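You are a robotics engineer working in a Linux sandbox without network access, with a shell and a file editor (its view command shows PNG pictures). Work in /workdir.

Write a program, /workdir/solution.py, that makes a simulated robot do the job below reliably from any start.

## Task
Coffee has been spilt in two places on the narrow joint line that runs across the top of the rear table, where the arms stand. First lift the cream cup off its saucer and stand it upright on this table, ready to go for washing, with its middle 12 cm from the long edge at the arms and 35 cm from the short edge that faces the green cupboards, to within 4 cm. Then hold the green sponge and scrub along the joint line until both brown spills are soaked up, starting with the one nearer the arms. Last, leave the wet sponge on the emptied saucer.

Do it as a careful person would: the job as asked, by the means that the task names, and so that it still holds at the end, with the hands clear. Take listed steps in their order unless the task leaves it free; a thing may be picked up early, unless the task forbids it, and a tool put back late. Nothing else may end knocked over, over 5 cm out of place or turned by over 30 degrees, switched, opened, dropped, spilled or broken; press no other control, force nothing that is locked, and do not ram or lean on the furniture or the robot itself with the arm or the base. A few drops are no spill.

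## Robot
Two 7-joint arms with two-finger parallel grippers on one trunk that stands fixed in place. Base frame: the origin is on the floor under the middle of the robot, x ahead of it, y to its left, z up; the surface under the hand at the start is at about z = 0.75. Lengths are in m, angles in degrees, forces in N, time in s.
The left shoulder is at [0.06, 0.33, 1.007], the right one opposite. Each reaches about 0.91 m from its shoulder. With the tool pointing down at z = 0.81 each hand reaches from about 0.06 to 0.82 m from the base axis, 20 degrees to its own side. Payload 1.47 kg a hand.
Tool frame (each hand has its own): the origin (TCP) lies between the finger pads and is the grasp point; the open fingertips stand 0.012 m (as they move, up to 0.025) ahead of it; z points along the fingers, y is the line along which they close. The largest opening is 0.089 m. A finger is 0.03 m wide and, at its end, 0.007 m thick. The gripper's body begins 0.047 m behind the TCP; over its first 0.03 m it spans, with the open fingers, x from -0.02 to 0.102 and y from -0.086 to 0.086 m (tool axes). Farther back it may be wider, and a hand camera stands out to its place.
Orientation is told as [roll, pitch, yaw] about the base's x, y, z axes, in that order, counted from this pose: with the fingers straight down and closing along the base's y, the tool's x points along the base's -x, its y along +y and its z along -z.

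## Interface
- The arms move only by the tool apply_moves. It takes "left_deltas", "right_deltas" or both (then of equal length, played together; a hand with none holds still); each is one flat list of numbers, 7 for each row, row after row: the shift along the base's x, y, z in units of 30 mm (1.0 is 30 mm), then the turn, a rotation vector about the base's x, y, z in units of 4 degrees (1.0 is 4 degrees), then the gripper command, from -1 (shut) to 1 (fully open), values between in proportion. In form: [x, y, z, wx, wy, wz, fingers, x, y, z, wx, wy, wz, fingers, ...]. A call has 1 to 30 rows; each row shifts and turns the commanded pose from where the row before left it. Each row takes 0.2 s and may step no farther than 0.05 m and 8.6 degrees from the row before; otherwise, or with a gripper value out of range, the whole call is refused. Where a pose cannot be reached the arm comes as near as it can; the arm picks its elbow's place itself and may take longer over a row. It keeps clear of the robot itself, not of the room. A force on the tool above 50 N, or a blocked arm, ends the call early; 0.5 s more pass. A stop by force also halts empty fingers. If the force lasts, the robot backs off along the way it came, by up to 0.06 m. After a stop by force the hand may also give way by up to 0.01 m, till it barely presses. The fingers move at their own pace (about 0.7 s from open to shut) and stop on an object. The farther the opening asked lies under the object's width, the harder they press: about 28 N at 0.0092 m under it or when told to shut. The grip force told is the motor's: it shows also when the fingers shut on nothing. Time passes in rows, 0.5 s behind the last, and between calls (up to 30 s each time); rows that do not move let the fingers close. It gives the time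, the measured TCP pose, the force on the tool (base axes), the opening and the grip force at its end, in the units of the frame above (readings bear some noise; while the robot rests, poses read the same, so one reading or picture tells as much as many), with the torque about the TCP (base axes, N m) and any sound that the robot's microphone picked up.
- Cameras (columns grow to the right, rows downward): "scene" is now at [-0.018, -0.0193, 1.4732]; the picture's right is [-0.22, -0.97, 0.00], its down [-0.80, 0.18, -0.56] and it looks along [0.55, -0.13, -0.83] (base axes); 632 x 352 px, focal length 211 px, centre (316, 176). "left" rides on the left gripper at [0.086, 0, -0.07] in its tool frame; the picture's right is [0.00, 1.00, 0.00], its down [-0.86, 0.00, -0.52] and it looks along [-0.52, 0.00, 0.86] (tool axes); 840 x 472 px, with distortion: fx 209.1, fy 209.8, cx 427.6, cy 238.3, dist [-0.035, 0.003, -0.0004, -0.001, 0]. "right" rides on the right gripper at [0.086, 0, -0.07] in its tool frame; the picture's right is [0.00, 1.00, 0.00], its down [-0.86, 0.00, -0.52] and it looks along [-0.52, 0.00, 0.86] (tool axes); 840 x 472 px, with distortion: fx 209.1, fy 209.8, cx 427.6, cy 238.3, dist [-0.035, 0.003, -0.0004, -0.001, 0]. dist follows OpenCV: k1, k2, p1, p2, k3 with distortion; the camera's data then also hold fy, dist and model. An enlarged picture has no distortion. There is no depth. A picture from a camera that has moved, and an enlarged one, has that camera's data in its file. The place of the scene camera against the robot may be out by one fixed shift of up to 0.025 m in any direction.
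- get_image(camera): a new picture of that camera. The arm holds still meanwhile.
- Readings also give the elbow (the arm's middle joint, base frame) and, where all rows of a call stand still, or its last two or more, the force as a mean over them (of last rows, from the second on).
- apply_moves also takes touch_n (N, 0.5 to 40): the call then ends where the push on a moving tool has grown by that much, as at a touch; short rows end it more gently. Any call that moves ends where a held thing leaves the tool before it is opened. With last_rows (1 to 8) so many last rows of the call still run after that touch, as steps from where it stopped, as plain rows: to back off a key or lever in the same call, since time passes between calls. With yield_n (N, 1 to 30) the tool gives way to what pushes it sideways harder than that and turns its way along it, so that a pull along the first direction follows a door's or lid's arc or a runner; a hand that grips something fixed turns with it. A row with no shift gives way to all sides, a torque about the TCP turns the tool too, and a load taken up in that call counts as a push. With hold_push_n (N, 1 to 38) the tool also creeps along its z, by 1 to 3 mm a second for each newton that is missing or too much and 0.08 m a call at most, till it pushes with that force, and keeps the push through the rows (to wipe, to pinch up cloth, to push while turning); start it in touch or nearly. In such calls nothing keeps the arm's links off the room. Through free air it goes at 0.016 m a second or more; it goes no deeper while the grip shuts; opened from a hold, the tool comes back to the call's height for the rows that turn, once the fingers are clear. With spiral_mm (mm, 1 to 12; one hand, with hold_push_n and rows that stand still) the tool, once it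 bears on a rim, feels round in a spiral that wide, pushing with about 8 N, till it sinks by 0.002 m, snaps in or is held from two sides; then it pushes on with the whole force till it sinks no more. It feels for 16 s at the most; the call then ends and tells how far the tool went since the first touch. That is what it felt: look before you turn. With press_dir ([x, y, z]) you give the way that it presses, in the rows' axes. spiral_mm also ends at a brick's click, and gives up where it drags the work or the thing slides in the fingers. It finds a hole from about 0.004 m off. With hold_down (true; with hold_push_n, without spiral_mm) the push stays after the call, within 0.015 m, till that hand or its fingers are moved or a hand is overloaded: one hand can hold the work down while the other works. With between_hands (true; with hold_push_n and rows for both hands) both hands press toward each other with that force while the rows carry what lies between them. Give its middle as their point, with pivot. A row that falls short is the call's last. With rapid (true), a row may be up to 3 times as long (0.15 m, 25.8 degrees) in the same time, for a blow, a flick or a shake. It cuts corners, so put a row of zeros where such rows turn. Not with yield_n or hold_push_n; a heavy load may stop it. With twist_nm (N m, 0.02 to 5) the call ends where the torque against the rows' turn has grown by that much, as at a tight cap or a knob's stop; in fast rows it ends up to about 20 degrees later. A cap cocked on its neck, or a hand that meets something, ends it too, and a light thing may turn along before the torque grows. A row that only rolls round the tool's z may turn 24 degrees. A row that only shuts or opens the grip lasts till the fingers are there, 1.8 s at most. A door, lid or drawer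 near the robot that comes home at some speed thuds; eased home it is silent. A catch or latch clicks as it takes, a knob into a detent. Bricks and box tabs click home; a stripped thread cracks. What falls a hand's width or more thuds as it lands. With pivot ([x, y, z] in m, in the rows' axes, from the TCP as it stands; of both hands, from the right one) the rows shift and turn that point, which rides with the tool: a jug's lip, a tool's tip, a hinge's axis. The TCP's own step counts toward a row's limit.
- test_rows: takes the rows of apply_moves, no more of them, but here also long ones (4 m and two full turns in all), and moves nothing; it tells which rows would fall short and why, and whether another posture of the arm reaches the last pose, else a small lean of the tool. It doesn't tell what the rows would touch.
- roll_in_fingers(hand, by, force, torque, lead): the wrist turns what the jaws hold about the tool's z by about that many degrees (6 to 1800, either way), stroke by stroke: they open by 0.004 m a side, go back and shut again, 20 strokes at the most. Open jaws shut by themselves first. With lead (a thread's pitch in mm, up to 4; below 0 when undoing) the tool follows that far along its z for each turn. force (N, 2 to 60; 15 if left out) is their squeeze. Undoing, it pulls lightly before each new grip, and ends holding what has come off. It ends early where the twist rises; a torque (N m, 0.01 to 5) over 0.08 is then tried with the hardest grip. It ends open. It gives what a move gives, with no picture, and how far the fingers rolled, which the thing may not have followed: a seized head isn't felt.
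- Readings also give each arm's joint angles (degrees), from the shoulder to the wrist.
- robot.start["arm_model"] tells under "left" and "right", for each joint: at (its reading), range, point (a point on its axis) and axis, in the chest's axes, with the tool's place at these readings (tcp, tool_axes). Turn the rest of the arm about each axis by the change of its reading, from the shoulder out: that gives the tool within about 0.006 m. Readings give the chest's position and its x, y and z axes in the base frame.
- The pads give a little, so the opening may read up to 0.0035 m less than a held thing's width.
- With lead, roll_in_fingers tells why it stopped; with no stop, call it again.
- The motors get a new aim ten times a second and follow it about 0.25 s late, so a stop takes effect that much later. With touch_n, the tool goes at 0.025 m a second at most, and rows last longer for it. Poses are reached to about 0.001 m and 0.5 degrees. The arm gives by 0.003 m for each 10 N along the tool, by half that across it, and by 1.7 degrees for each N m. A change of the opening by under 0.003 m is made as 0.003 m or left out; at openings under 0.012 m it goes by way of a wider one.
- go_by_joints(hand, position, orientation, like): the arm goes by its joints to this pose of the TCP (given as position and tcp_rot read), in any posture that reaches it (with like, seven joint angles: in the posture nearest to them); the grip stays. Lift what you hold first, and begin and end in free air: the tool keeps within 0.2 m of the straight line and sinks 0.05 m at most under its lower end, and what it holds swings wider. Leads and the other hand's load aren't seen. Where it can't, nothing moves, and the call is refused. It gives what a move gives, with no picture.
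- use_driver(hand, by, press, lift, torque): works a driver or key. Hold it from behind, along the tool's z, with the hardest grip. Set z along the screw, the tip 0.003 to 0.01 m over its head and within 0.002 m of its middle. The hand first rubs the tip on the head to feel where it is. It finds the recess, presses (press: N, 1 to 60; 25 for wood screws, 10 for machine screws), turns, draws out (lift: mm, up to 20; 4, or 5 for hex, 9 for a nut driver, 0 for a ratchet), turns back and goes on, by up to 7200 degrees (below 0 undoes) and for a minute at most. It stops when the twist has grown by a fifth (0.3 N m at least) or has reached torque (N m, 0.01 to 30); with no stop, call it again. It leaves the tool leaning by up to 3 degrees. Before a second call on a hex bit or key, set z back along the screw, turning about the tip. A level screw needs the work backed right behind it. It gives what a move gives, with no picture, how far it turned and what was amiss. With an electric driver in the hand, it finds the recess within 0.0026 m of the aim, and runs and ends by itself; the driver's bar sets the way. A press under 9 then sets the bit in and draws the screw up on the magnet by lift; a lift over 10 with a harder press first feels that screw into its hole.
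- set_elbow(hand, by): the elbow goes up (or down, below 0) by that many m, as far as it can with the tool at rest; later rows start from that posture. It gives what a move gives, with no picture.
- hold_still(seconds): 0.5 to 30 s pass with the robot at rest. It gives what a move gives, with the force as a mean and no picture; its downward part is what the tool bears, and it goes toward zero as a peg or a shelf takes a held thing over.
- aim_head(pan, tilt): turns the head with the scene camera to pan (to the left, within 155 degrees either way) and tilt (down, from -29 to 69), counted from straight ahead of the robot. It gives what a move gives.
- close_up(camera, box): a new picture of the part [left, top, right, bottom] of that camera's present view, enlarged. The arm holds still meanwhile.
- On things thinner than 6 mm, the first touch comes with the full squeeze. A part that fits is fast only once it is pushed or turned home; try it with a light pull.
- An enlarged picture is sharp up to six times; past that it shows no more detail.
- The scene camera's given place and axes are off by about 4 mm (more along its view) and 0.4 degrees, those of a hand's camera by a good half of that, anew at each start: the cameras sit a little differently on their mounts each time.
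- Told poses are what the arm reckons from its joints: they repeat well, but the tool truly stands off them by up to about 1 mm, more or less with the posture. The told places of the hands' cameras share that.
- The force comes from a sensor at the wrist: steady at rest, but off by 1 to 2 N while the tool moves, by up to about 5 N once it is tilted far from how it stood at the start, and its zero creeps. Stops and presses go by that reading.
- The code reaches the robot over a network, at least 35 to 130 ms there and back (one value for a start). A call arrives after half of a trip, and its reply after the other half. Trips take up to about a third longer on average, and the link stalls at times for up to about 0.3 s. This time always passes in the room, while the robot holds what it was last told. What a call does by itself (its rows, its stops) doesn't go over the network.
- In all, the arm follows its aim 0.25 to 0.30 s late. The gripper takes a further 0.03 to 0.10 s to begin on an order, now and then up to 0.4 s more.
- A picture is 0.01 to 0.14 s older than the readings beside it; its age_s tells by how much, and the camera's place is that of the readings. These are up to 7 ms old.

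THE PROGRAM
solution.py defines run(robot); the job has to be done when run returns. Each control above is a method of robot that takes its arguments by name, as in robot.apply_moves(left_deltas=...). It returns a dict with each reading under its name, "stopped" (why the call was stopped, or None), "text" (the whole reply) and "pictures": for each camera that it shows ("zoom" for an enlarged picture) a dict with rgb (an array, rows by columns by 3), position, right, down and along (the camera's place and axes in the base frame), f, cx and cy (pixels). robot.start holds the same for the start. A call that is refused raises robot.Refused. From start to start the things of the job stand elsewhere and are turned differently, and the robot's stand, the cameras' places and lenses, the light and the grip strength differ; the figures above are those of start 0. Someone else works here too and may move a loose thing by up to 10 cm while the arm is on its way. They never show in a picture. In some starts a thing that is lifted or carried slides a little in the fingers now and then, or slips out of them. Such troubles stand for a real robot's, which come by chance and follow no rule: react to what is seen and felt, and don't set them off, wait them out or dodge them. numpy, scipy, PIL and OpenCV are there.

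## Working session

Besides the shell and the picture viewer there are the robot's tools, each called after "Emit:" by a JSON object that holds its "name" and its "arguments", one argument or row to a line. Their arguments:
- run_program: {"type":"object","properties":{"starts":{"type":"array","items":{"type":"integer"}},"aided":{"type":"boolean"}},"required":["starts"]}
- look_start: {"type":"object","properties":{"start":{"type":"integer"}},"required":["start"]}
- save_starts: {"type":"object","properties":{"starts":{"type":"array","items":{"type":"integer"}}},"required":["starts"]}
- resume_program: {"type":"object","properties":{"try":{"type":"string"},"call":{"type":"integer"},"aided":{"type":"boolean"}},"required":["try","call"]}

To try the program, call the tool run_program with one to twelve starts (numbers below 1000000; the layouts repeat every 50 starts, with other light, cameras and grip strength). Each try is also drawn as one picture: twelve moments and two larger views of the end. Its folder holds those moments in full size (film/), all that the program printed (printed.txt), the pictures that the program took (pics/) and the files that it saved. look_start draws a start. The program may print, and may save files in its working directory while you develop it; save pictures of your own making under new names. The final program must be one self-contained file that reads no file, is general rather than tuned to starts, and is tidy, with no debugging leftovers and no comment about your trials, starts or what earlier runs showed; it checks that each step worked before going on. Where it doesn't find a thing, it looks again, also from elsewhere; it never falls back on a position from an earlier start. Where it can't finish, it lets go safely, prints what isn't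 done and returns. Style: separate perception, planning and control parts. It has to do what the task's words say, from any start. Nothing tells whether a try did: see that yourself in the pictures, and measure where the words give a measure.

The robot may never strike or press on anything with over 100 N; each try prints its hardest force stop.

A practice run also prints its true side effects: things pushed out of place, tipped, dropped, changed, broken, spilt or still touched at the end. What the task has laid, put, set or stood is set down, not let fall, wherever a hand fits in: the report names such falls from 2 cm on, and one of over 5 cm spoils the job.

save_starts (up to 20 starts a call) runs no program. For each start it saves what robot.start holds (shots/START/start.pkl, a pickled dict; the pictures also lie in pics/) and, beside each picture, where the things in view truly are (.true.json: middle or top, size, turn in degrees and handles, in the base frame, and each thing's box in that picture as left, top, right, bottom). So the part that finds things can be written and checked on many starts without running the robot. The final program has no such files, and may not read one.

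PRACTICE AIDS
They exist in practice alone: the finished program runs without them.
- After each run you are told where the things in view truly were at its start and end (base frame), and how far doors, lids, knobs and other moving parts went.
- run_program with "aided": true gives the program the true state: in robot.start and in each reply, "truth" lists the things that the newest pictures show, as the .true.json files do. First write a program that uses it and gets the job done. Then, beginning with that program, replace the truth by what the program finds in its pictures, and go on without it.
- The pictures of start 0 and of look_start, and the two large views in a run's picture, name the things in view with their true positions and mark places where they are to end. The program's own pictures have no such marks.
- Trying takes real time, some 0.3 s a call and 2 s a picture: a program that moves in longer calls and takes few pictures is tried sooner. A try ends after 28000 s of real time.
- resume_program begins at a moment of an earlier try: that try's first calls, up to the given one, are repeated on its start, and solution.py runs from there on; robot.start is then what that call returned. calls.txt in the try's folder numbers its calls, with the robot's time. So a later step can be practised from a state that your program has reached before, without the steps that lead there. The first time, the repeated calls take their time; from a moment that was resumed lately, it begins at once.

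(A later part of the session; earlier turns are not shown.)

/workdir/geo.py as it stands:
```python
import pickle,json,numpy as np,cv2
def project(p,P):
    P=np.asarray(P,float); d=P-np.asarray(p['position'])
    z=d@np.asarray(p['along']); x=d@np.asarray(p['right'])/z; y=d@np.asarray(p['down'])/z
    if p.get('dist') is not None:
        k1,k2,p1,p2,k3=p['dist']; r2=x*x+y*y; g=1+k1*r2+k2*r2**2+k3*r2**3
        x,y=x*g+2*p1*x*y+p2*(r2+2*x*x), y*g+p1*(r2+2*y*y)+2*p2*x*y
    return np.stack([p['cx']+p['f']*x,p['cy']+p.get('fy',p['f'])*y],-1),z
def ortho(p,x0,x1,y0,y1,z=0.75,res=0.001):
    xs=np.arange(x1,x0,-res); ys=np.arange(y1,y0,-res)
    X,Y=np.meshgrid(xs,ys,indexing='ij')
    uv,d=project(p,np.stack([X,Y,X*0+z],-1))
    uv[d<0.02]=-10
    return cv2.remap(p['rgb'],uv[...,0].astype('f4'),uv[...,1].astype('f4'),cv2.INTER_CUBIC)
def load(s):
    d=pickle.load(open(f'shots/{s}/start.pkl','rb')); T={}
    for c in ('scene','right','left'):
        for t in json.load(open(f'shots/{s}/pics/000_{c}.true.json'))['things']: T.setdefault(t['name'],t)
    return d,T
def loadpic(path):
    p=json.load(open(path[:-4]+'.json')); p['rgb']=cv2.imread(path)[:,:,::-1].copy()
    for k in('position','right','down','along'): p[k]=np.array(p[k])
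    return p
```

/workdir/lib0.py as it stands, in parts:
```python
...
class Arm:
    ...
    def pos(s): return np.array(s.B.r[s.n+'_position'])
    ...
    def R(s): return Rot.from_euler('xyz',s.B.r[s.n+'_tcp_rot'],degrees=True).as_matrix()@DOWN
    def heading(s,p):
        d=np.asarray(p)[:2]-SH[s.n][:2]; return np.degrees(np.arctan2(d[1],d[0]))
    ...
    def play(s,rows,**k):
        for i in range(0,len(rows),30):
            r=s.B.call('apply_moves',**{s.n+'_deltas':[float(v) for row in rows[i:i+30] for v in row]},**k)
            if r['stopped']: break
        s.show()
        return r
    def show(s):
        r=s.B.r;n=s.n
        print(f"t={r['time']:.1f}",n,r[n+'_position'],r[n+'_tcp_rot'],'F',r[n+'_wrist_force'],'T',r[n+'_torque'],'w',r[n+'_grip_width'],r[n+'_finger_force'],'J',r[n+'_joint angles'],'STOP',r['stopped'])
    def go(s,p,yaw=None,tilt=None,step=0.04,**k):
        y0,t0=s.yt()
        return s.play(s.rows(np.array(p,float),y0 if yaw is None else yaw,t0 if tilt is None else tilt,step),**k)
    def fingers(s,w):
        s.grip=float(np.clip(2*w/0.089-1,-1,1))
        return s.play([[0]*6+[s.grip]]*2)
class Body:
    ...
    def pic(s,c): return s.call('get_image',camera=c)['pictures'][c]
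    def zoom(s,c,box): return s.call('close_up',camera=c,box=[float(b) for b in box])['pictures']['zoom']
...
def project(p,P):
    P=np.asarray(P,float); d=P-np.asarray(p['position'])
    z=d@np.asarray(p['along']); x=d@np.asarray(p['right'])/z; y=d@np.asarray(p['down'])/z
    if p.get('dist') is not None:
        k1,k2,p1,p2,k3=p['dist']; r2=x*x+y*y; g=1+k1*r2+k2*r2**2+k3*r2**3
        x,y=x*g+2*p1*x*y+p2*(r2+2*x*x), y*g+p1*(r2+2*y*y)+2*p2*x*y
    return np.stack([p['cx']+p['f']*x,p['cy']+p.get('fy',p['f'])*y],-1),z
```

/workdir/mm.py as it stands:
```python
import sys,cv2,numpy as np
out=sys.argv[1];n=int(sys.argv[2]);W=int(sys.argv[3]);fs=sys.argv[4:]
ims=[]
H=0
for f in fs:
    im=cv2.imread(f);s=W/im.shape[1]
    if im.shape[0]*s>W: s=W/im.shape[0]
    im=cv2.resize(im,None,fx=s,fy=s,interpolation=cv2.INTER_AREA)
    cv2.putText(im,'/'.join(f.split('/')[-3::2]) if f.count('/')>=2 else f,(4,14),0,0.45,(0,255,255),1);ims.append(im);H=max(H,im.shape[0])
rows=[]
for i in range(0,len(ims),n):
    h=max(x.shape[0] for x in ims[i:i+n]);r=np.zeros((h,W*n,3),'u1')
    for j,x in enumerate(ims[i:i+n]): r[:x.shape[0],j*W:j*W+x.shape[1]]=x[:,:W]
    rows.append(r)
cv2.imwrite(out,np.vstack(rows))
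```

View /workdir/pics/a.png

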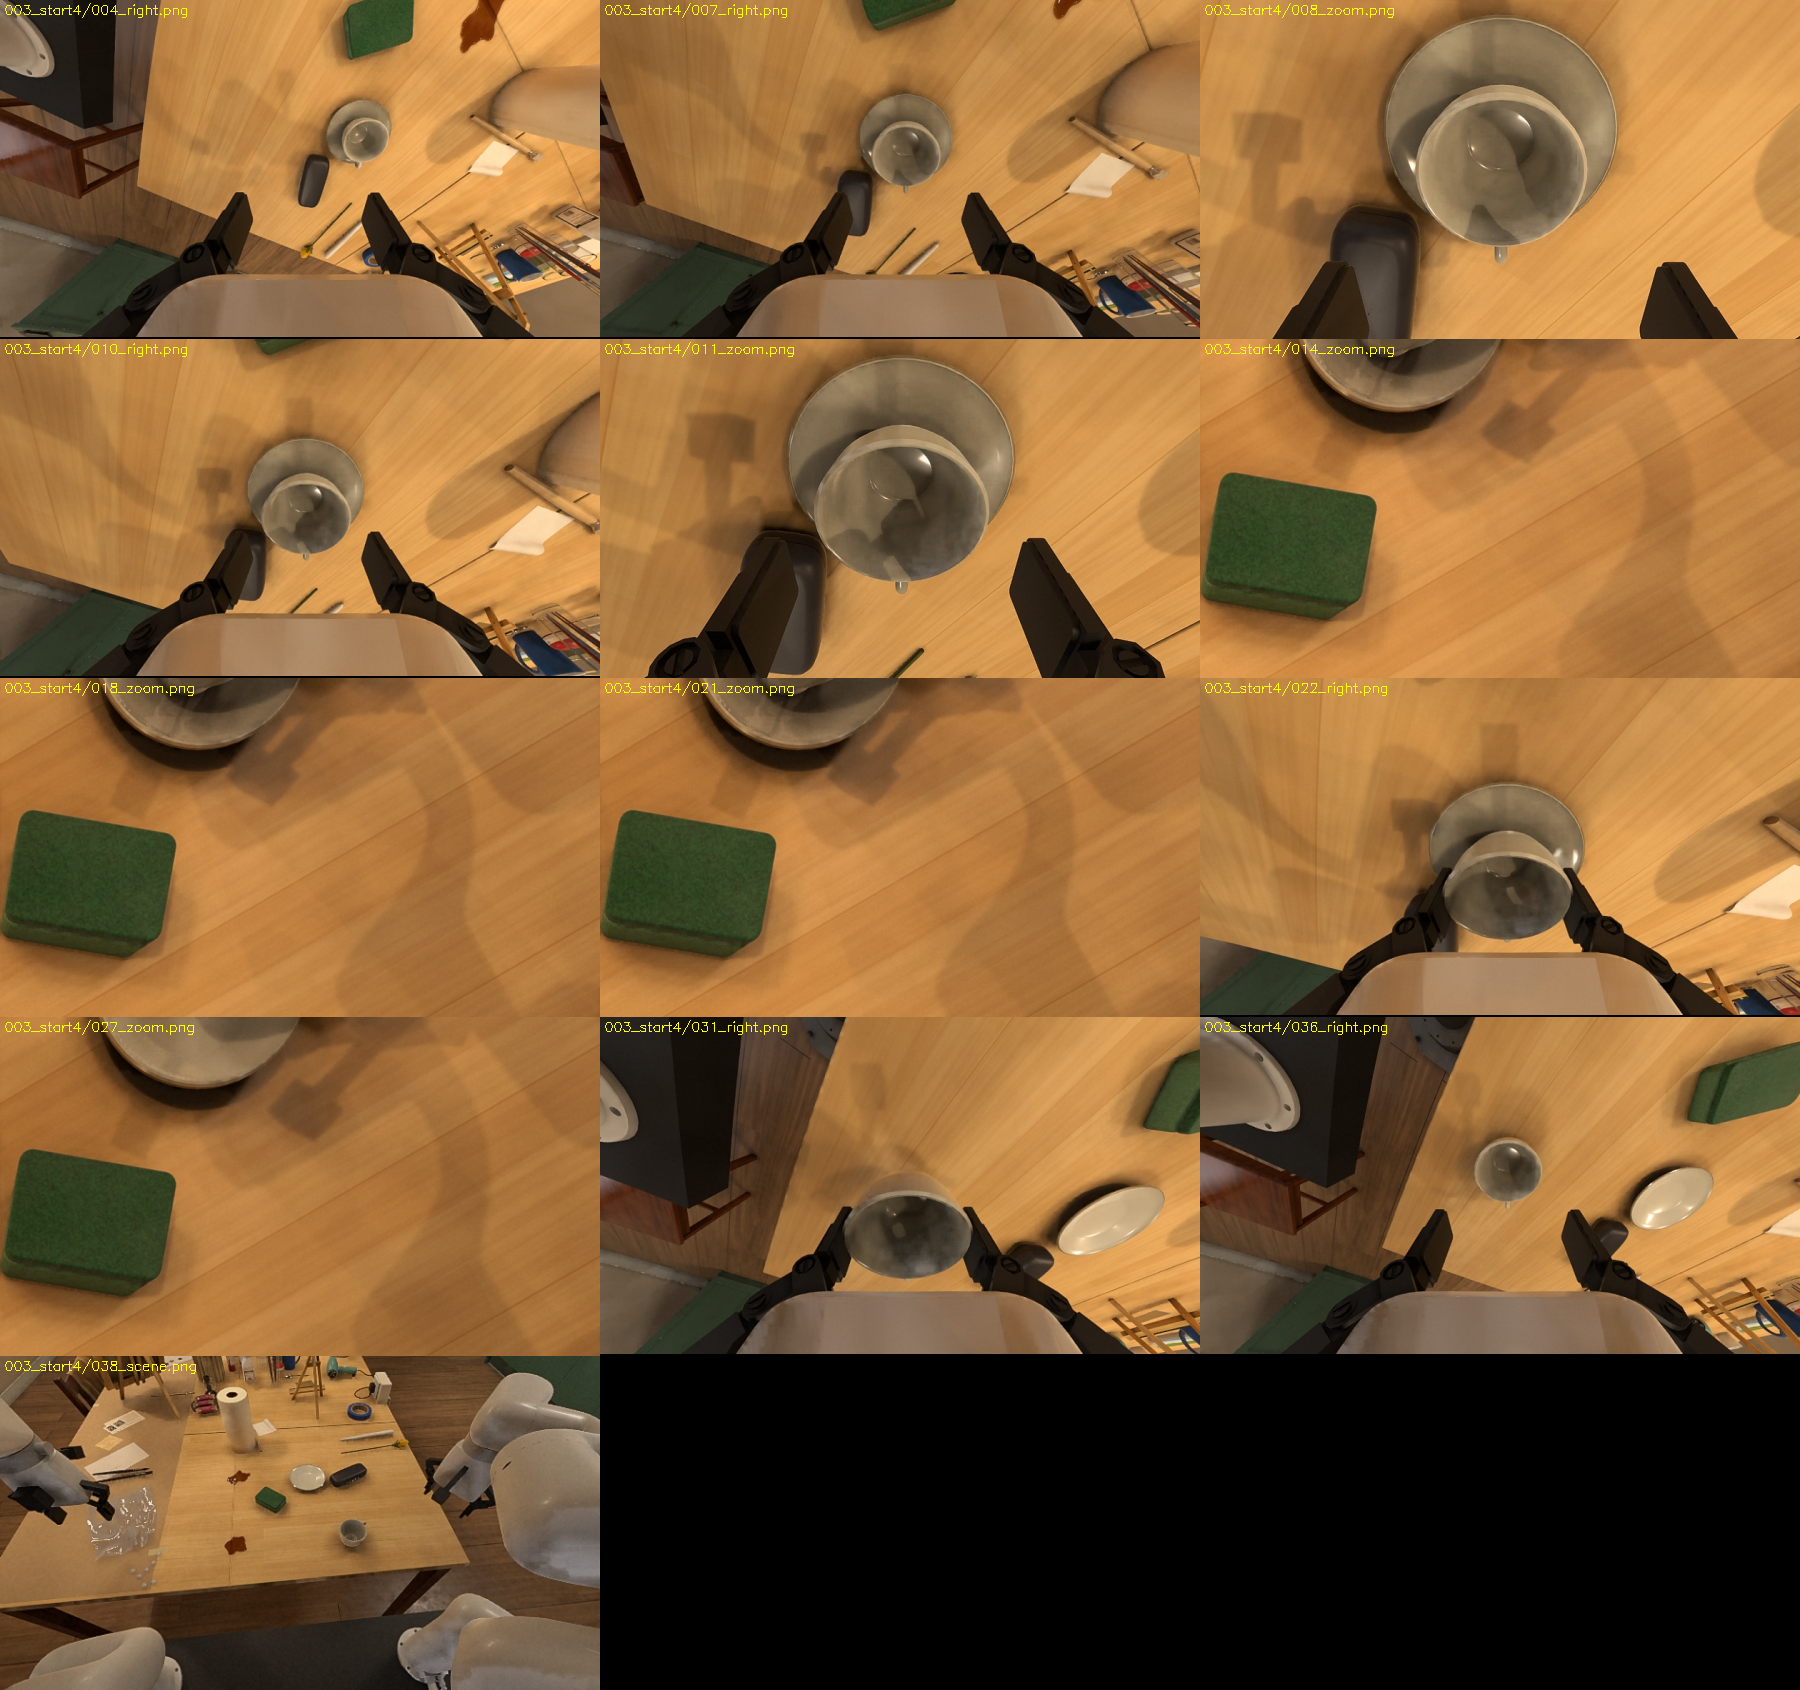

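```bash
cd /workdir; tail -5 runs/003_start4/calls.txt | cut -c1-200; sed -i "s/,'STOP',r\['stopped'\])/,'E',r[n+'_elbow'],'STOP',r['stopped'])/" lib0.py
cat > e2.py <<'E'
def run(robot):
    B=Body(robot);L,R=B.L,B.Rr
    B.pic('scene')
    c=np.array(B.T['saucer']['centre']); tx,ty,_=B.T['rear table']['top']
    xe=tx-0.367
    sp=B.T['sponge'];s=np.array(sp['centre']);k=np.array(sp['corners'])[:,:2]
    e=max([k[1]-k[0],k[2]-k[1]],key=np.linalg.norm);a=np.degrees(np.arctan2(e[1],e[0]))
    h=L.heading(s)+180; yaw=h+((a-h+90)%180-90); print('yaw',yaw)
    T=20
    def rv(P,r=0.08):
        p=B.pic('scene'); uv,z=project(p,P); h=r*p['f']/z
        return B.zoom('scene',[uv[0]-h,uv[1]-h,uv[0]+h,uv[1]+h])
    L.go([s[0],s[1],0.9],yaw=yaw,tilt=T)
    B.pic('left')
    R.go([0.42,-0.12,0.90],yaw=90,tilt=-15) if False else None
    L.go([s[0],s[1],0.783],step=0.015)
    B.pic('left')
    L.fingers(0.05);rv(s)
    L.fingers(0.04);rv(s);B.pic('left')
    L.go([s[0],s[1],0.83],step=0.015);rv(s+[0,0,0.04]);print(B.T['sponge'])
    n=np.array([xe+0.135,ty])
    L.go([n[0],n[1],0.83],yaw=180)
    L.go([n[0],n[1],0.775],step=0.005,touch_n=4)
    rv([n[0],n[1],0.76]);print(B.T['sponge'])
    L.play([[0]*6+[L.grip]]*5,hold_push_n=6,press_dir=[0,0,-1])
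    rv([n[0],n[1],0.76]);print(B.T['sponge'])
    z=L.pos[2]
    L.go([n[0]+0.1,n[1],0.85]);rv([n[0],n[1],0.75],0.06)
    L.go([n[0]+0.1,n[1]+0.15,0.85]);rv([n[0],n[1],0.75],0.06)
    for i in range(2):
        L.go([n[0],n[1],0.81]);L.go([n[0],n[1],z],step=0.01)
        g=L.grip
        rows=[[0.5,0,0,0,0,0,g]]*2+[[-0.5,0,0,0,0,0,g]]*4+[[0.5,0,0,0,0,0,g]]*2
        r=L.play(rows,hold_push_n=6,press_dir=[0,0,-1]);print(r['text'])
        rv([n[0],n[1],0.76]);print(B.T['sponge'])
        L.go([n[0],n[1],0.83]);L.go([n[0]+0.1,n[1]+0.15,0.85]);rv([n[0],n[1],0.75],0.06)
    B.pic('left')
E
cat lib0.py e2.py > solution.py
```

```text
28 33.6 s apply_moves
29 36.1 s apply_moves
30 36.2 s get_image
31 38.2 s apply_moves
32 38.2 s get_image
```

Emit:
{"name": "resume_program", "arguments": {
  "try": "003_start4",
  "call": 31,
  "aided": true
}}

```text
start 4: the program ran to its end; ended at 75 s after 47 calls; force stops 0; side effects: sponge is still touched; picture: runs/004_start4/film.png
truly, at the start (base frame, m): coffee cup middle [0.698, -0.121, 0.783], turned -55.0 degrees; rear table top [0.657, 0.15, 0.75], turned 90.0 degrees; sponge middle [0.592, 0.031, 0.766]; saucer middle [0.691, -0.112, 0.76], turned 90.0 degrees; glasses case lid middle [0.683, -0.267, 0.779], turned to -0.0 degrees (shut 0.0, open 95.0); glasses case middle [0.683, -0.267, 0.759], turned 114.0 degrees
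truly, at the end (base frame, m): coffee cup middle [0.417, -0.228, 0.778], turned -55.0 degrees; rear table top [0.657, 0.15, 0.75], turned 90.0 degrees; sponge middle [0.526, 0.3, 0.826]; saucer middle [0.691, -0.112, 0.76], turned 90.0 degrees; plastic wrapping film middle [0.558, 0.53, 0.754], its own corners [[0.719, 0.476, 0.758], [0.642, 0.68, 0.754], [0.404, 0.574, 0.762], [0.475, 0.421, 0.782]], 90% lying open; flat paintbrush middle [0.77, 0.59, 0.755], turned -81.0 degrees; glasses case lid middle [0.683, -0.267, 0.779], turned to -0.0 degrees (shut 0.0, open 95.0); round paintbrush middle [0.803, 0.603, 0.755], turned -88.0 degrees; kitchen roll middle [0.919, 0.139, 0.862], turned 90.0 degrees; glasses case middle [0.683, -0.267, 0.759], turned 114.0 degrees
truly, parts that move: glasses case lid turns from 0 (shut) to 95 (open) degrees: -0 at the start, -0 to -0 on the way, -0 at the end; small easel prop leg turns from 0 (shut) to 39 (open) degrees: 38.9 at the start, 38.9 to 38.9 on the way, 38.9 at the end
ilt: [-5.6, 54.5]
{'name': 'sponge', 'centre': [0.424, 0.149, 0.766], 'corners': [[0.38, 0.18, 0.754], [0.38, 0.119, 0.754], [0.467, 0.118, 0.778], [0.467, 0.179, 0.778]], 'top_z': 0.783}
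t=63.9 left [0.4263, 0.1511, 0.8283] [0.0, 20.0, 179.8] F [1.0, -0.2, -0.6] T [0.02, 0.11, 0.02] w 0.0416 6.7 J [-22.3, -7.3, 50.1, 155.5, -17.9, 12.1, 45.1] E [0.072, 0.291, 1.3021] STOP None
t=66.3 left [0.524, 0.2992, 0.8504] [0.0, 20.1, 179.8] F [0.9, -0.4, -0.4] T [0.06, 0.1, 0.03] w 0.0416 7.2 J [-26.1, 0.8, 29.5, 145.8, -6.5, 13.5, 9.2] E [0.1161, 0.329, 1.2989] STOP None
t=68.8 left [0.426, 0.1508, 0.8097] [0.0, 20.1, 179.8] F [0.8, -0.9, 0.1] T [0.12, 0.13, 0.06] w 0.0416 6.5 J [-20.1, -0.8, 44.0, 153.7, -41.8, 11.1, 63.8] E [0.1039, 0.307, 1.3002] STOP None
t=70.0 left [0.4253, 0.15, 0.7872] [0.0, 20.3, 179.8] F [0.7, 0.1, 4.3] T [0.06, 0.12, 0.03] w 0.0424 8.2 J [-19.0, 6.4, 40.3, 150.5, -64.7, 12.2, 82.5] E [0.1399, 0.3211, 1.294] STOP None
t=72.2 left [0.423, 0.1487, 0.7838] [0.0, 20.1, 179.6] F [-3.2, -0.2, 6.2] T [0.02, 0.16, 0.01] w 0.0424 9.2 J [-17.6, 7.1, 39.0, 150.4, -66.1, 12.2, 83.9] E [0.1431, 0.3221, 1.2931] STOP None
time: 72.2
left_position: [0.423, 0.1487, 0.7838]
left_tcp_rot: [0.0, 20.1, 179.6]
left_wrist_force: [-3.2, -0.2, 6.2]
left_torque: [0.02, 0.16, 0.01]
left_grip_width: 0.0424
left_finger_force: 9.2
left_joint angles: [-17.6, 7.1, 39.0, 150.4, -66.1, 12.2, 83.9]
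left_elbow: [0.1431, 0.3221, 1.2931]
right_position: [0.3493, -0.3997, 0.9994]
right_tcp_rot: [0.0, 0.2, -55.0]
right_wrist_force: [0.0, -0.4, 0.1]
right_torque: [0.06, -0.01, 0.0]
right_grip_width: 0.0889
right_finger_force: 0.1
right_joint angles: [132.0, 40.7, -152.9, 142.4, 17.9, 75.8, -156.4]
right_elbow: [-0.0261, -0.1978, 1.26]
left joints allow a turn about the tool's z of: [260.0, -90.0]
chest position: [-0.0001, 0.0001, 1.007]
chest axes: [[1.0, 0.0, 0.0001], [0.0, 1.0, 0.0], [-0.0001, 0.0, 1.0]]
head pan, tilt: [-5.6, 54.5]
{'name': 'sponge', 'centre': [0.423, 0.149, 0.766], 'corners': [[0.379, 0.18, 0.754], [0.378, 0.118, 0.754], [0.465, 0.118, 0.778], [0.466, 0.178, 0.778]], 'top_z': 0.783}
t=73.3 left [0.427, 0.1514, 0.8283] [0.0, 20.0, 179.8] F [0.6, -0.6, -0.2] T [0.08, 0.08, 0.04] w 0.0416 7.3 J [-15.6, -6.1, 42.3, 155.1, -22.8, 12.4, 48.5] E [0.0769, 0.2978, 1.302] STOP None
t=74.9 left [0.5249, 0.3, 0.8493] [0.1, 19.9, 179.8] F [1.0, -0.4, -0.6] T [0.05, 0.12, 0.03] w 0.0416 6.4 J [-19.7, 1.1, 23.1, 145.7, -5.9, 13.5, 8.5] E [0.118, 0.3288, 1.2992] STOP None
```

```bash
cd /workdir; head -c 3600 runs/004_start4/printed.txt | cut -c1-260;python3 mm.py pics/a.png 4 450 $(ls runs/004_start4/pics/*.png | grep -v 000_ | grep -v _scene)
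```

```text
yaw 230.44033203100548
t=41.4 left [0.5916, 0.0304, 0.8997] [0.0, 20.1, -129.4] F [0.6, 0.3, -0.3] T [-0.02, 0.09, 0.02] w 0.0889 0.2 J [13.9, 32.8, 28.9, 88.7, -38.8, 67.2, 106.5] E [0.2461, 0.2579, 1.2282] STOP None
t=43.7 left [0.5906, 0.0314, 0.7833] [0.0, 20.2, -129.5] F [0.6, 0.3, -0.5] T [-0.03, 0.07, 0.01] w 0.0889 0.0 J [16.7, 41.9, 23.5, 92.8, -45.0, 55.2, 113.8] E [0.2759, 0.2441, 1.193] STOP None
t=45.1 left [0.5919, 0.0307, 0.7854] [0.2, 20.2, -129.5] F [0.6, 0.5, 2.2] T [-0.08, 0.1, 0.0] w 0.052 5.7 J [15.2, 42.3, 25.5, 92.6, -46.4, 56.0, 114.4] E [0.2781, 0.2469, 1.192] STOP None
t=46.5 left [0.5919, 0.0304, 0.7865] [0.4, 20.1, -129.4] F [0.5, 0.3, 3.7] T [-0.03, 0.12, 0.03] w 0.0424 8.7 J [15.1, 42.2, 25.5, 92.7, -46.3, 55.8, 114.4] E [0.278, 0.248, 1.1919] STOP None
t=47.9 left [0.5911, 0.0319, 0.8262] [-0.4, 20.2, -129.7] F [1.2, 0.3, -0.6] T [-0.02, 0.15, 0.05] w 0.0416 7.0 J [14.7, 38.4, 26.7, 91.9, -43.2, 60.1, 111.1] E [0.2658, 0.2518, 1.207] STOP None
{'name': 'sponge', 'centre': [0.592, 0.033, 0.802], 'corners': [[0.54, 0.02, 0.792], [0.589, -0.02, 0.791], [0.643, 0.046, 0.79], [0.594, 0.086, 0.791]], 'top_z': 0.821}
t=50.1 left [0.426, 0.1504, 0.8308] [-0.2, 20.2, -179.9] F [0.8, -0.4, -0.5] T [0.06, 0.11, 0.03] w 0.0416 6.6 J [-6.2, -6.0, 32.9, 154.9, -26.4, 13.6, 52.0] E [0.0759, 0.3031, 1.303] STOP None
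t=52.9 left [0.4251, 0.15, 0.7889] [0.3, 20.1, 179.8] F [0.4, -0.4, 1.6] T [0.08, 0.1, 0.02] w 0.0421 8.3 J [-10.1, 5.1, 31.5, 151.2, -60.7, 10.8, 79.3] E [0.134, 0.3152, 1.2951] STOP stopped in row 11 (left hand): the force on the tool changed by as much as w
{'name': 'sponge', 'centre': [0.426, 0.15, 0.767], 'corners': [[0.383, 0.181, 0.755], [0.383, 0.119, 0.754], [0.469, 0.119, 0.755], [0.469, 0.181, 0.755]], 'top_z': 0.783}
t=54.6 left [0.4252, 0.1498, 0.7859] [0.3, 20.2, 179.9] F [0.2, 0.0, 4.2] T [0.06, 0.08, 0.02] w 0.0424 8.8 J [-9.7, 5.9, 30.9, 150.8, -63.3, 10.8, 81.6] E [0.1379, 0.3159, 1.294] STOP None
{'name': 'sponge', 'centre': [0.426, 0.15, 0.766], 'corners': [[0.383, 0.181, 0.754], [0.383, 0.119, 0.754], [0.47, 0.119, 0.754], [0.47, 0.18, 0.754]], 'top_z': 0.782}
t=56.0 left [0.5246, 0.1499, 0.8477] [0.0, 19.8, 179.7] F [0.8, -0.9, -0.1] T [0.1, 0.12, 0.05] w 0.0416 6.7 J [-15.2, 8.9, 36.2, 136.0, -34.1, 21.3, 49.9] E [0.152, 0.323, 1.2899] STOP None
t=57.5 left [0.5246, 0.3004, 0.8507] [0.1, 20.1, 179.8] F [0.8, -0.7, 0.1] T [0.08, 0.13, 0.03] w 0.0416 6.7 J [-29.7, 0.8, 33.0, 145.8, -5.9, 13.5, 8.4] E [0.1161, 0.3289, 1.2992] STOP None
t=59.4 left [0.4253, 0.1501, 0.811] [-0.1, 20.1, 179.7] F [0.7, -0.4, -0.2] T [0.05, 0.08, 0.04] w 0.0416 6.5 J [-24.2, -1.4, 48.5, 154.0, -40.0, 11.1, 62.5] E [0.1009, 0.3049, 1.3011] STOP None
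t=60.6 left [0.4262, 0.1495, 0.7869] [0.0, 20.3, 179.8] F [-0.2, -0.3, 4.5] T [0.07, 0.08, 0.04] w 0.0424 7.9 J [-27.8, 7.9, 49.1, 150.0, -67.3, 13.8, 84.4] E [0.1439, 0.33, 1.292] STOP None
t=62.8 left [0.4245, 0.1491, 0.7836] [0.0, 20.1, 179.7] F [-3.2, -0.2, 6.3] T [0.01, 0.19, 0.01] w 0.0424 8.8 J [-26.2, 8.6, 47.4, 149.8, -68.6, 13.8, 85.4] E [0.148, 0.33, 1.291] STOP None
time: 62.8
left_position: [0.4245, 0.1491, 0.7836]
left_tcp_rot: [0.0, 20.1, 179.7]
left_wrist_force: [-3.2, -0.2, 6.3]
left_torque: [0.01, 0.19, 0.01]
left_grip_width: 0.0424
left_finger_force: 8.8
left_joint angles: [-26.2, 8.6, 47.4, 149.8, -68.6, 13.8, 85.4]
left_elbow: [0.148, 0.33, 1.291]
right_position: [0.3493, -0.3997, 0.9995]
right_tcp_rot: [0.0, 0.2, -55.0]
right_wrist_force: [-0.1, -0.2, -0.1]
rig
```

View /workdir/pics/a.png

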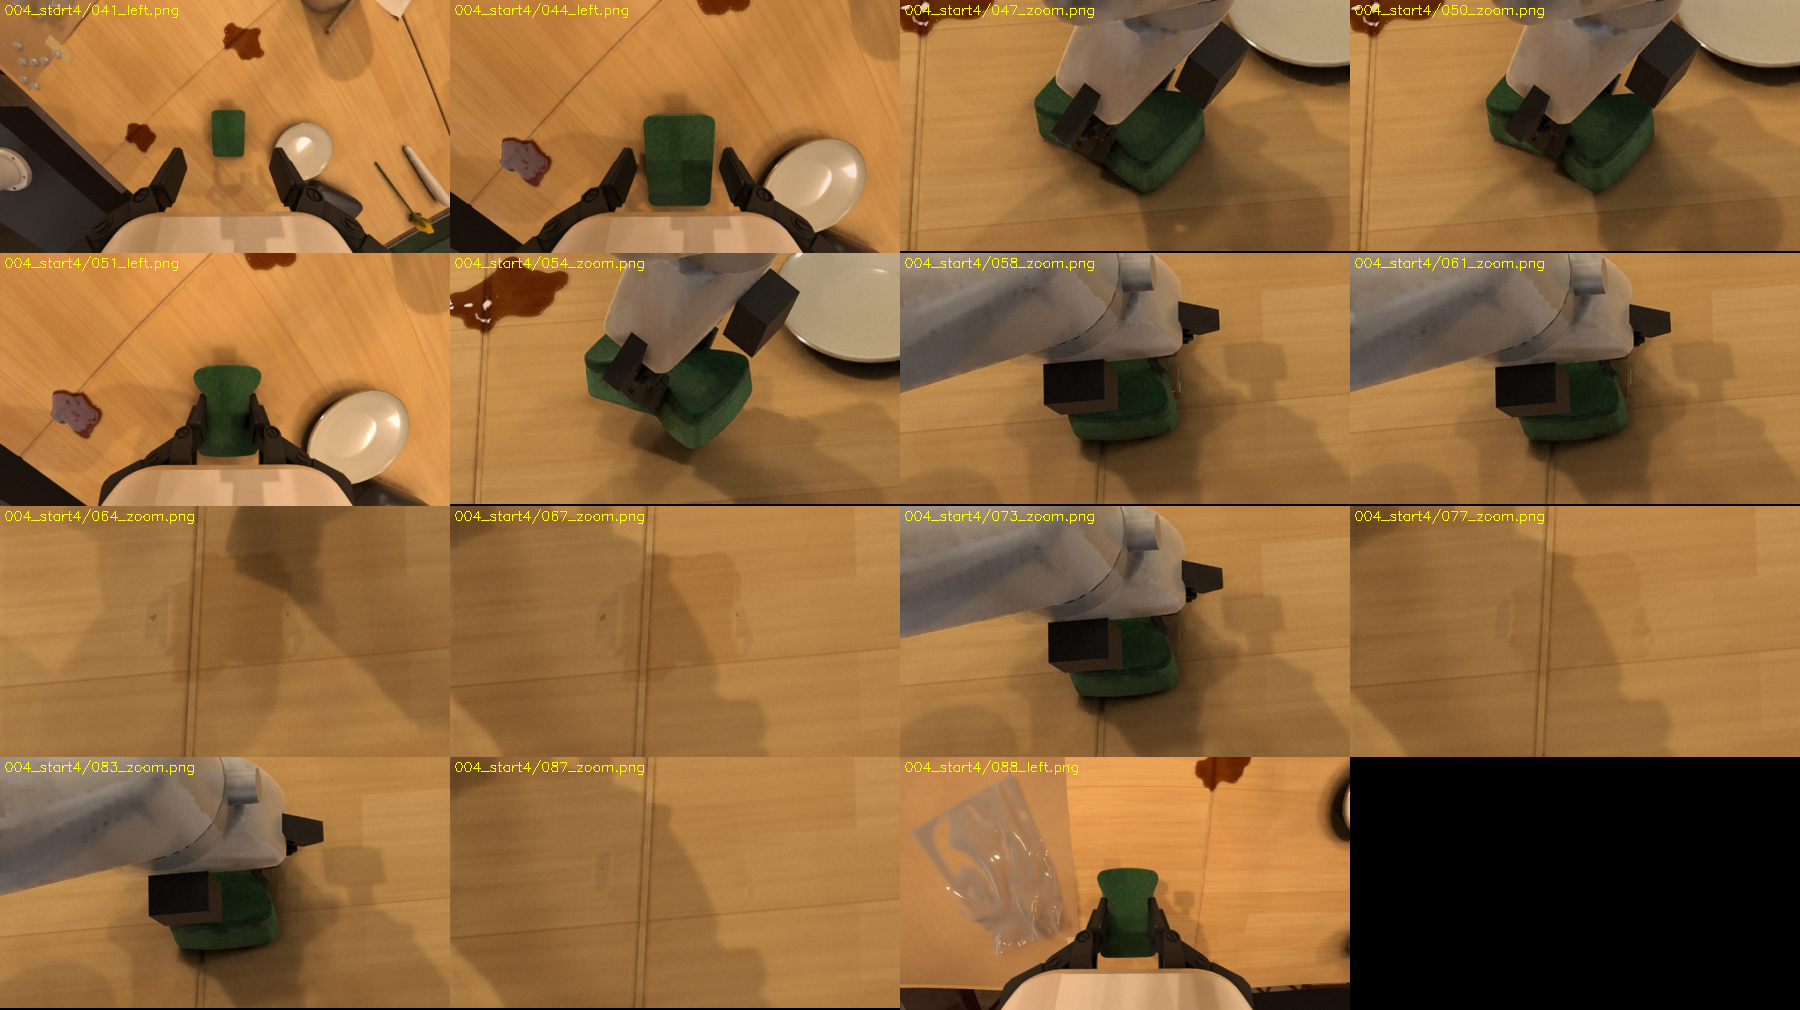

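```bash
cd /workdir; cat > e.py <<'E'
from geo import *
ims=[]
for n in ('064','067','077','087'):
    p=loadpic(f'runs/004_start4/pics/{n}_zoom.png')
    o=ortho(p,0.365,0.485,0.08,0.22,res=0.00025).astype('f4')
    o=cv2.GaussianBlur(o,(0,0),1)
    m=o.mean((0,1)); ims.append(np.clip((o-m)*4+128,0,255)[:,:,::-1])
    print(p['f'])
cv2.imwrite('pics/a.png',np.vstack([np.hstack(ims[:2]),np.hstack(ims[2:])]))
E
python3 e.py
```

```text
2449.8
2443.7
2449.8
2443.7[ WARN:0@0.203] global loadsave.cpp:1063 imwrite_ Unsupported depth image for selected encoder is fallbacked to CV_8U.
```

View /workdir/pics/a.png

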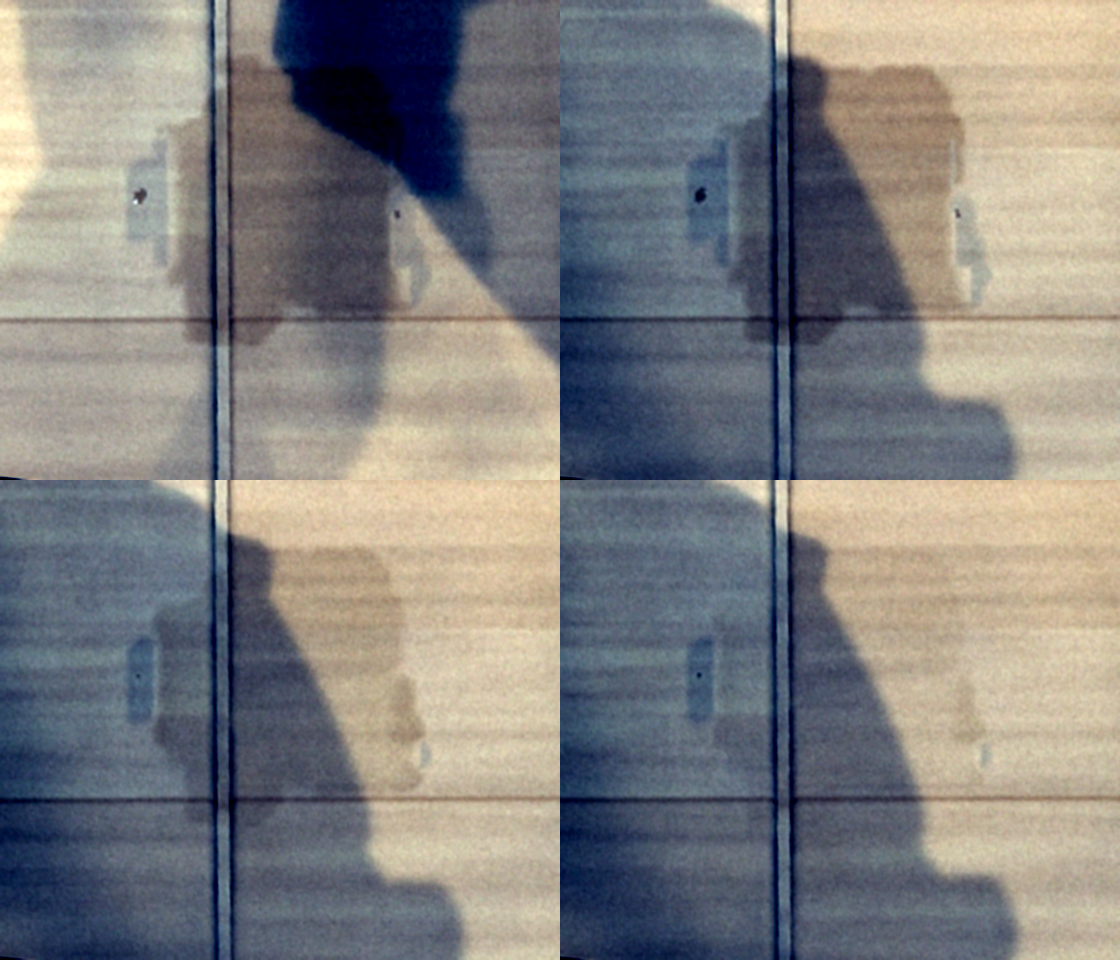

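```bash
cd /workdir; cat > e3.py <<'E'
def run(robot):
    B=Body(robot);L,R=B.L,B.Rr
    R.go([0.3,-0.45,1.05],yaw=180,tilt=0)
    for T in (0,10,20):
        print('tilt',T)
        L.go([0.5,0.25,0.95],yaw=180,tilt=T)
        L.go([0.5,0.25,0.83],yaw=180,tilt=T)
        for p in ([0.35,0.25],[0.31,0.27],[0.275,0.275],[0.35,0.225],[0.275,0.15],[0.6,0.25]):
            L.go(p+[0.83],yaw=180,tilt=T,step=0.015)
        L.go([0.5,0.25,0.95],yaw=180,tilt=T)
E
cat lib0.py e3.py > solution.py
```

```text
(no output)
```

Emit:
{"name": "run_program", "arguments": {
  "starts": [13],
  "aided": true
}}

```text
start 13: the program ran to its end; ended at 64 s after 28 calls; force stops 0; side effects: none; picture: runs/005_start13/film.png
truly, at the start (base frame, m): coffee cup middle [0.566, 0.017, 0.783], turned -55.0 degrees; rear table top [0.657, 0.25, 0.75], turned 90.0 degrees; sponge middle [0.411, 0.098, 0.766]; saucer middle [0.559, 0.027, 0.76], turned 90.0 degrees; glasses case lid middle [0.55, -0.128, 0.779], turned to -0.0 degrees (shut 0.0, open 95.0); glasses case middle [0.55, -0.128, 0.759], turned 114.0 degrees; glass pebble middle [0.326, 0.485, 0.753], turned -110.0 degrees
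truly, at the end (base frame, m): coffee cup middle [0.566, 0.017, 0.783], turned -55.0 degrees; rear table top [0.657, 0.25, 0.75], turned 90.0 degrees; sponge middle [0.411, 0.098, 0.766]; saucer middle [0.559, 0.027, 0.76], turned 90.0 degrees; glasses case lid middle [0.55, -0.128, 0.779], turned to -0.0 degrees (shut 0.0, open 95.0); glasses case middle [0.55, -0.128, 0.759], turned 114.0 degrees; kitchen roll middle [0.919, 0.238, 0.862], turned 90.0 degrees; plastic wrapping film middle [0.558, 0.63, 0.754], its own corners [[0.72, 0.576, 0.758], [0.642, 0.779, 0.754], [0.404, 0.674, 0.762], [0.475, 0.521, 0.782]], 90% lying open
truly, parts that move: glasses case lid turns from 0 (shut) to 95 (open) degrees: -0 at the start, -0 to -0 on the way, -0 at the end
0.2247, 0.8295] [-0.1, 9.8, 179.9] F [0.1, 0.0, 0.2] T [0.0, 0.02, 0.0] w 0.0888 0.0 J [58.9, -29.0, -44.4, 165.3, -43.4, 34.1, 52.7] E [0.035, 0.4423, 1.282] STOP None
t=39.9 left [0.274, 0.1504, 0.8307] [-0.1, 9.9, 179.9] F [0.1, -0.1, 0.5] T [0.02, 0.03, 0.01] w 0.0888 0.0 J [66.2, -31.8, -28.2, 169.7, -36.6, 36.8, 69.9] E [0.0359, 0.4449, 1.2799] STOP None
t=45.1 left [0.6014, 0.2485, 0.8301] [0.0, 9.8, 179.9] F [0.2, 0.0, 0.0] T [0.0, 0.02, 0.0] w 0.0888 0.1 J [50.6, 26.3, -43.4, 118.1, 27.8, 35.4, -10.1] E [0.192, 0.2261, 1.2529] STOP None
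t=46.5 left [0.4997, 0.2505, 0.9502] [0.2, 10.4, 179.9] F [0.0, -0.6, 0.6] T [0.05, 0.02, 0.02] w 0.0888 0.2 J [65.7, -16.7, -52.1, 133.1, -20.5, 48.7, 26.0] E [0.076, 0.3961, 1.2971] STOP None
tilt 20
t=47.6 left [0.4999, 0.25, 0.951] [-0.3, 19.9, -179.8] F [0.1, 0.2, 0.1] T [-0.02, 0.02, 0.0] w 0.0888 0.0 J [60.5, -22.1, -47.3, 140.7, -33.8, 39.3, 36.6] E [0.056, 0.4159, 1.2922] STOP None
t=49.1 left [0.4999, 0.2503, 0.8294] [0.2, 19.7, -180.0] F [0.2, 0.2, 0.1] T [-0.03, 0.04, 0.0] w 0.0888 0.1 J [67.3, 2.5, -56.9, 149.5, -8.1, 9.8, 18.6] E [0.117, 0.309, 1.298] STOP None
t=51.7 left [0.3501, 0.2503, 0.8307] [0.2, 20.2, 180.0] F [0.0, 0.2, 0.2] T [-0.02, 0.01, -0.01] w 0.0888 0.1 J [47.0, -34.9, -42.7, 172.5, -64.5, 27.4, 62.6] E [-0.0071, 0.454, 1.269] STOP None
t=53.2 left [0.3101, 0.2697, 0.8305] [-0.2, 20.2, 179.9] F [-0.3, 0.0, 0.2] T [-0.01, -0.03, -0.01] w 0.0888 0.0 J [46.4, -58.2, -50.2, 180.6, -71.4, 45.7, 60.1] E [-0.0699, 0.525, 1.19] STOP None
t=54.0 left [0.3103, 0.2695, 0.8304] [-0.3, 20.1, 179.9] F [-0.1, 0.0, 0.1] T [0.0, -0.01, 0.0] w 0.0888 0.0 J [46.6, -57.9, -50.2, 180.5, -71.3, 45.7, 60.2] E [-0.0692, 0.525, 1.191] STOP None
t=55.5 left [0.3495, 0.2255, 0.8294] [0.0, 19.9, -179.9] F [-0.1, 0.1, 0.2] T [-0.01, -0.01, 0.0] w 0.0888 0.0 J [64.3, -37.8, -53.1, 169.4, -71.6, 35.6, 73.7] E [0.0311, 0.4882, 1.2579] STOP None
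t=57.7 left [0.275, 0.15, 0.8301] [0.0, 20.0, -179.9] F [0.0, -0.1, 0.4] T [0.01, 0.02, 0.0] w 0.0888 0.0 J [75.8, -37.3, -36.4, 172.5, -61.2, 40.2, 91.8] E [0.055, 0.4771, 1.266] STOP None
t=62.9 left [0.5999, 0.2487, 0.8297] [0.1, 19.9, -179.9] F [0.0, -0.1, 0.5] T [0.02, 0.02, 0.02] w 0.0888 0.0 J [135.3, -28.0, -126.4, 124.5, -55.8, 27.7, 49.7] E [0.2069, 0.4161, 1.251] STOP None
t=64.5 left [0.4993, 0.2507, 0.9502] [0.1, 20.2, -179.9] F [0.4, 0.4, 0.6] T [-0.05, 0.08, -0.02] w 0.0888 0.1 J [70.3, -27.5, -55.9, 140.3, -42.2, 42.5, 42.3] E [0.0638, 0.4469, 1.281] STOP None
```

```bash
cd /workdir; sed -E 's/ F \[[^]]*\] T \[[^]]*\] w [0-9.]+ [0-9.]+//' runs/005_start13/printed.txt | cut -c1-260
```

```text
t=5.2 right [0.3001, -0.4511, 1.0496] [-0.3, 0.1, 179.9] J [-19.1, -42.1, -5.5, 138.7, -3.4, 83.3, -22.7] E [-0.09, -0.2832, 1.26] STOP None
tilt 0
t=10.4 left [0.499, 0.2494, 0.9495] [0.0, -0.3, 179.9] J [53.2, -4.1, -42.0, 123.3, -3.1, 60.1, 12.7] E [0.0989, 0.3369, 1.302] STOP None
t=11.8 left [0.5001, 0.2506, 0.8312] [0.1, 0.1, -179.7] J [53.8, 10.7, -43.8, 132.1, 11.5, 40.6, 2.0] E [0.143, 0.2779, 1.288] STOP None
t=14.6 left [0.3506, 0.2488, 0.8302] [0.1, -0.1, 179.7] J [49.8, -22.7, -37.4, 160.5, -21.3, 39.9, 31.0] E [0.036, 0.4069, 1.2929] STOP None
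t=16.0 left [0.3096, 0.27, 0.8286] [-0.3, 0.2, -179.9] J [42.1, -33.8, -33.8, 168.5, -27.2, 43.8, 33.4] E [-0.0149, 0.4371, 1.275] STOP None
t=17.2 left [0.2751, 0.2752, 0.8308] [0.2, 0.1, -179.8] J [38.6, -45.5, -31.9, 174.4, -29.2, 50.1, 34.9] E [-0.062, 0.462, 1.244] STOP None
t=19.3 left [0.351, 0.2246, 0.83] [-0.1, -0.2, 179.9] J [52.6, -20.0, -35.2, 159.0, -18.2, 39.2, 33.3] E [0.0479, 0.3961, 1.2971] STOP None
t=21.5 left [0.2741, 0.1507, 0.8296] [-0.1, -0.1, 179.9] J [60.2, -25.4, -23.1, 164.9, -15.2, 39.9, 50.9] E [0.037, 0.412, 1.2919] STOP None
t=26.7 left [0.6009, 0.2489, 0.8296] [0.0, 0.1, 179.8] J [40.2, 28.7, -35.2, 108.3, 21.4, 49.5, -6.1] E [0.216, 0.2379, 1.2428] STOP None
t=28.1 left [0.4996, 0.25, 0.9503] [0.1, 0.4, 179.9] J [51.6, -4.7, -40.4, 123.8, -3.4, 59.4, 12.8] E [0.097, 0.339, 1.302] STOP None
tilt 10
t=29.3 left [0.5004, 0.2507, 0.9501] [0.0, 9.6, -179.9] J [53.0, -12.5, -40.4, 132.6, -13.6, 48.4, 21.0] E [0.0719, 0.37, 1.302] STOP None
t=30.7 left [0.5, 0.2494, 0.8303] [0.0, 9.7, -179.9] J [52.8, 4.8, -41.4, 141.2, 2.9, 25.6, 9.3] E [0.126, 0.2999, 1.2961] STOP None
t=33.5 left [0.3505, 0.2511, 0.83] [0.0, 10.4, 180.0] J [41.9, -28.2, -32.1, 168.3, -34.7, 30.2, 41.0] E [0.0048, 0.4171, 1.2861] STOP None
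t=34.7 left [0.3096, 0.2701, 0.8298] [0.0, 10.0, 179.9] J [35.6, -41.6, -30.2, 176.0, -37.1, 37.0, 39.4] E [-0.0549, 0.445, 1.2561] STOP None
t=35.9 left [0.2755, 0.2745, 0.8304] [0.1, 10.1, 180.0] J [40.3, -60.0, -39.1, 181.2, -47.8, 51.7, 45.9] E [-0.0959, 0.5062, 1.189] STOP None
t=37.7 left [0.3499, 0.2247, 0.8295] [-0.1, 9.8, 179.9] J [58.9, -29.0, -44.4, 165.3, -43.4, 34.1, 52.7] E [0.035, 0.4423, 1.282] STOP None
t=39.9 left [0.274, 0.1504, 0.8307] [-0.1, 9.9, 179.9] J [66.2, -31.8, -28.2, 169.7, -36.6, 36.8, 69.9] E [0.0359, 0.4449, 1.2799] STOP None
t=45.1 left [0.6014, 0.2485, 0.8301] [0.0, 9.8, 179.9] J [50.6, 26.3, -43.4, 118.1, 27.8, 35.4, -10.1] E [0.192, 0.2261, 1.2529] STOP None
t=46.5 left [0.4997, 0.2505, 0.9502] [0.2, 10.4, 179.9] J [65.7, -16.7, -52.1, 133.1, -20.5, 48.7, 26.0] E [0.076, 0.3961, 1.2971] STOP None
tilt 20
t=47.6 left [0.4999, 0.25, 0.951] [-0.3, 19.9, -179.8] J [60.5, -22.1, -47.3, 140.7, -33.8, 39.3, 36.6] E [0.056, 0.4159, 1.2922] STOP None
t=49.1 left [0.4999, 0.2503, 0.8294] [0.2, 19.7, -180.0] J [67.3, 2.5, -56.9, 149.5, -8.1, 9.8, 18.6] E [0.117, 0.309, 1.298] STOP None
t=51.7 left [0.3501, 0.2503, 0.8307] [0.2, 20.2, 180.0] J [47.0, -34.9, -42.7, 172.5, -64.5, 27.4, 62.6] E [-0.0071, 0.454, 1.269] STOP None
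t=53.2 left [0.3101, 0.2697, 0.8305] [-0.2, 20.2, 179.9] J [46.4, -58.2, -50.2, 180.6, -71.4, 45.7, 60.1] E [-0.0699, 0.525, 1.19] STOP None
t=54.0 left [0.3103, 0.2695, 0.8304] [-0.3, 20.1, 179.9] J [46.6, -57.9, -50.2, 180.5, -71.3, 45.7, 60.2] E [-0.0692, 0.525, 1.191] STOP None
t=55.5 left [0.3495, 0.2255, 0.8294] [0.0, 19.9, -179.9] J [64.3, -37.8, -53.1, 169.4, -71.6, 35.6, 73.7] E [0.0311, 0.4882, 1.2579] STOP None
t=57.7 left [0.275, 0.15, 0.8301] [0.0, 20.0, -179.9] J [75.8, -37.3, -36.4, 172.5, -61.2, 40.2, 91.8] E [0.055, 0.4771, 1.266] STOP None
t=62.9 left [0.5999, 0.2487, 0.8297] [0.1, 19.9, -179.9] J [135.3, -28.0, -126.4, 124.5, -55.8, 27.7, 49.7] E [0.2069, 0.4161, 1.251] STOP None
t=64.5 left [0.4993, 0.2507, 0.9502] [0.1, 20.2, -179.9] J [70.3, -27.5, -55.9, 140.3, -42.2, 42.5, 42.3] E [0.0638, 0.4469, 1.281] STOP None
```

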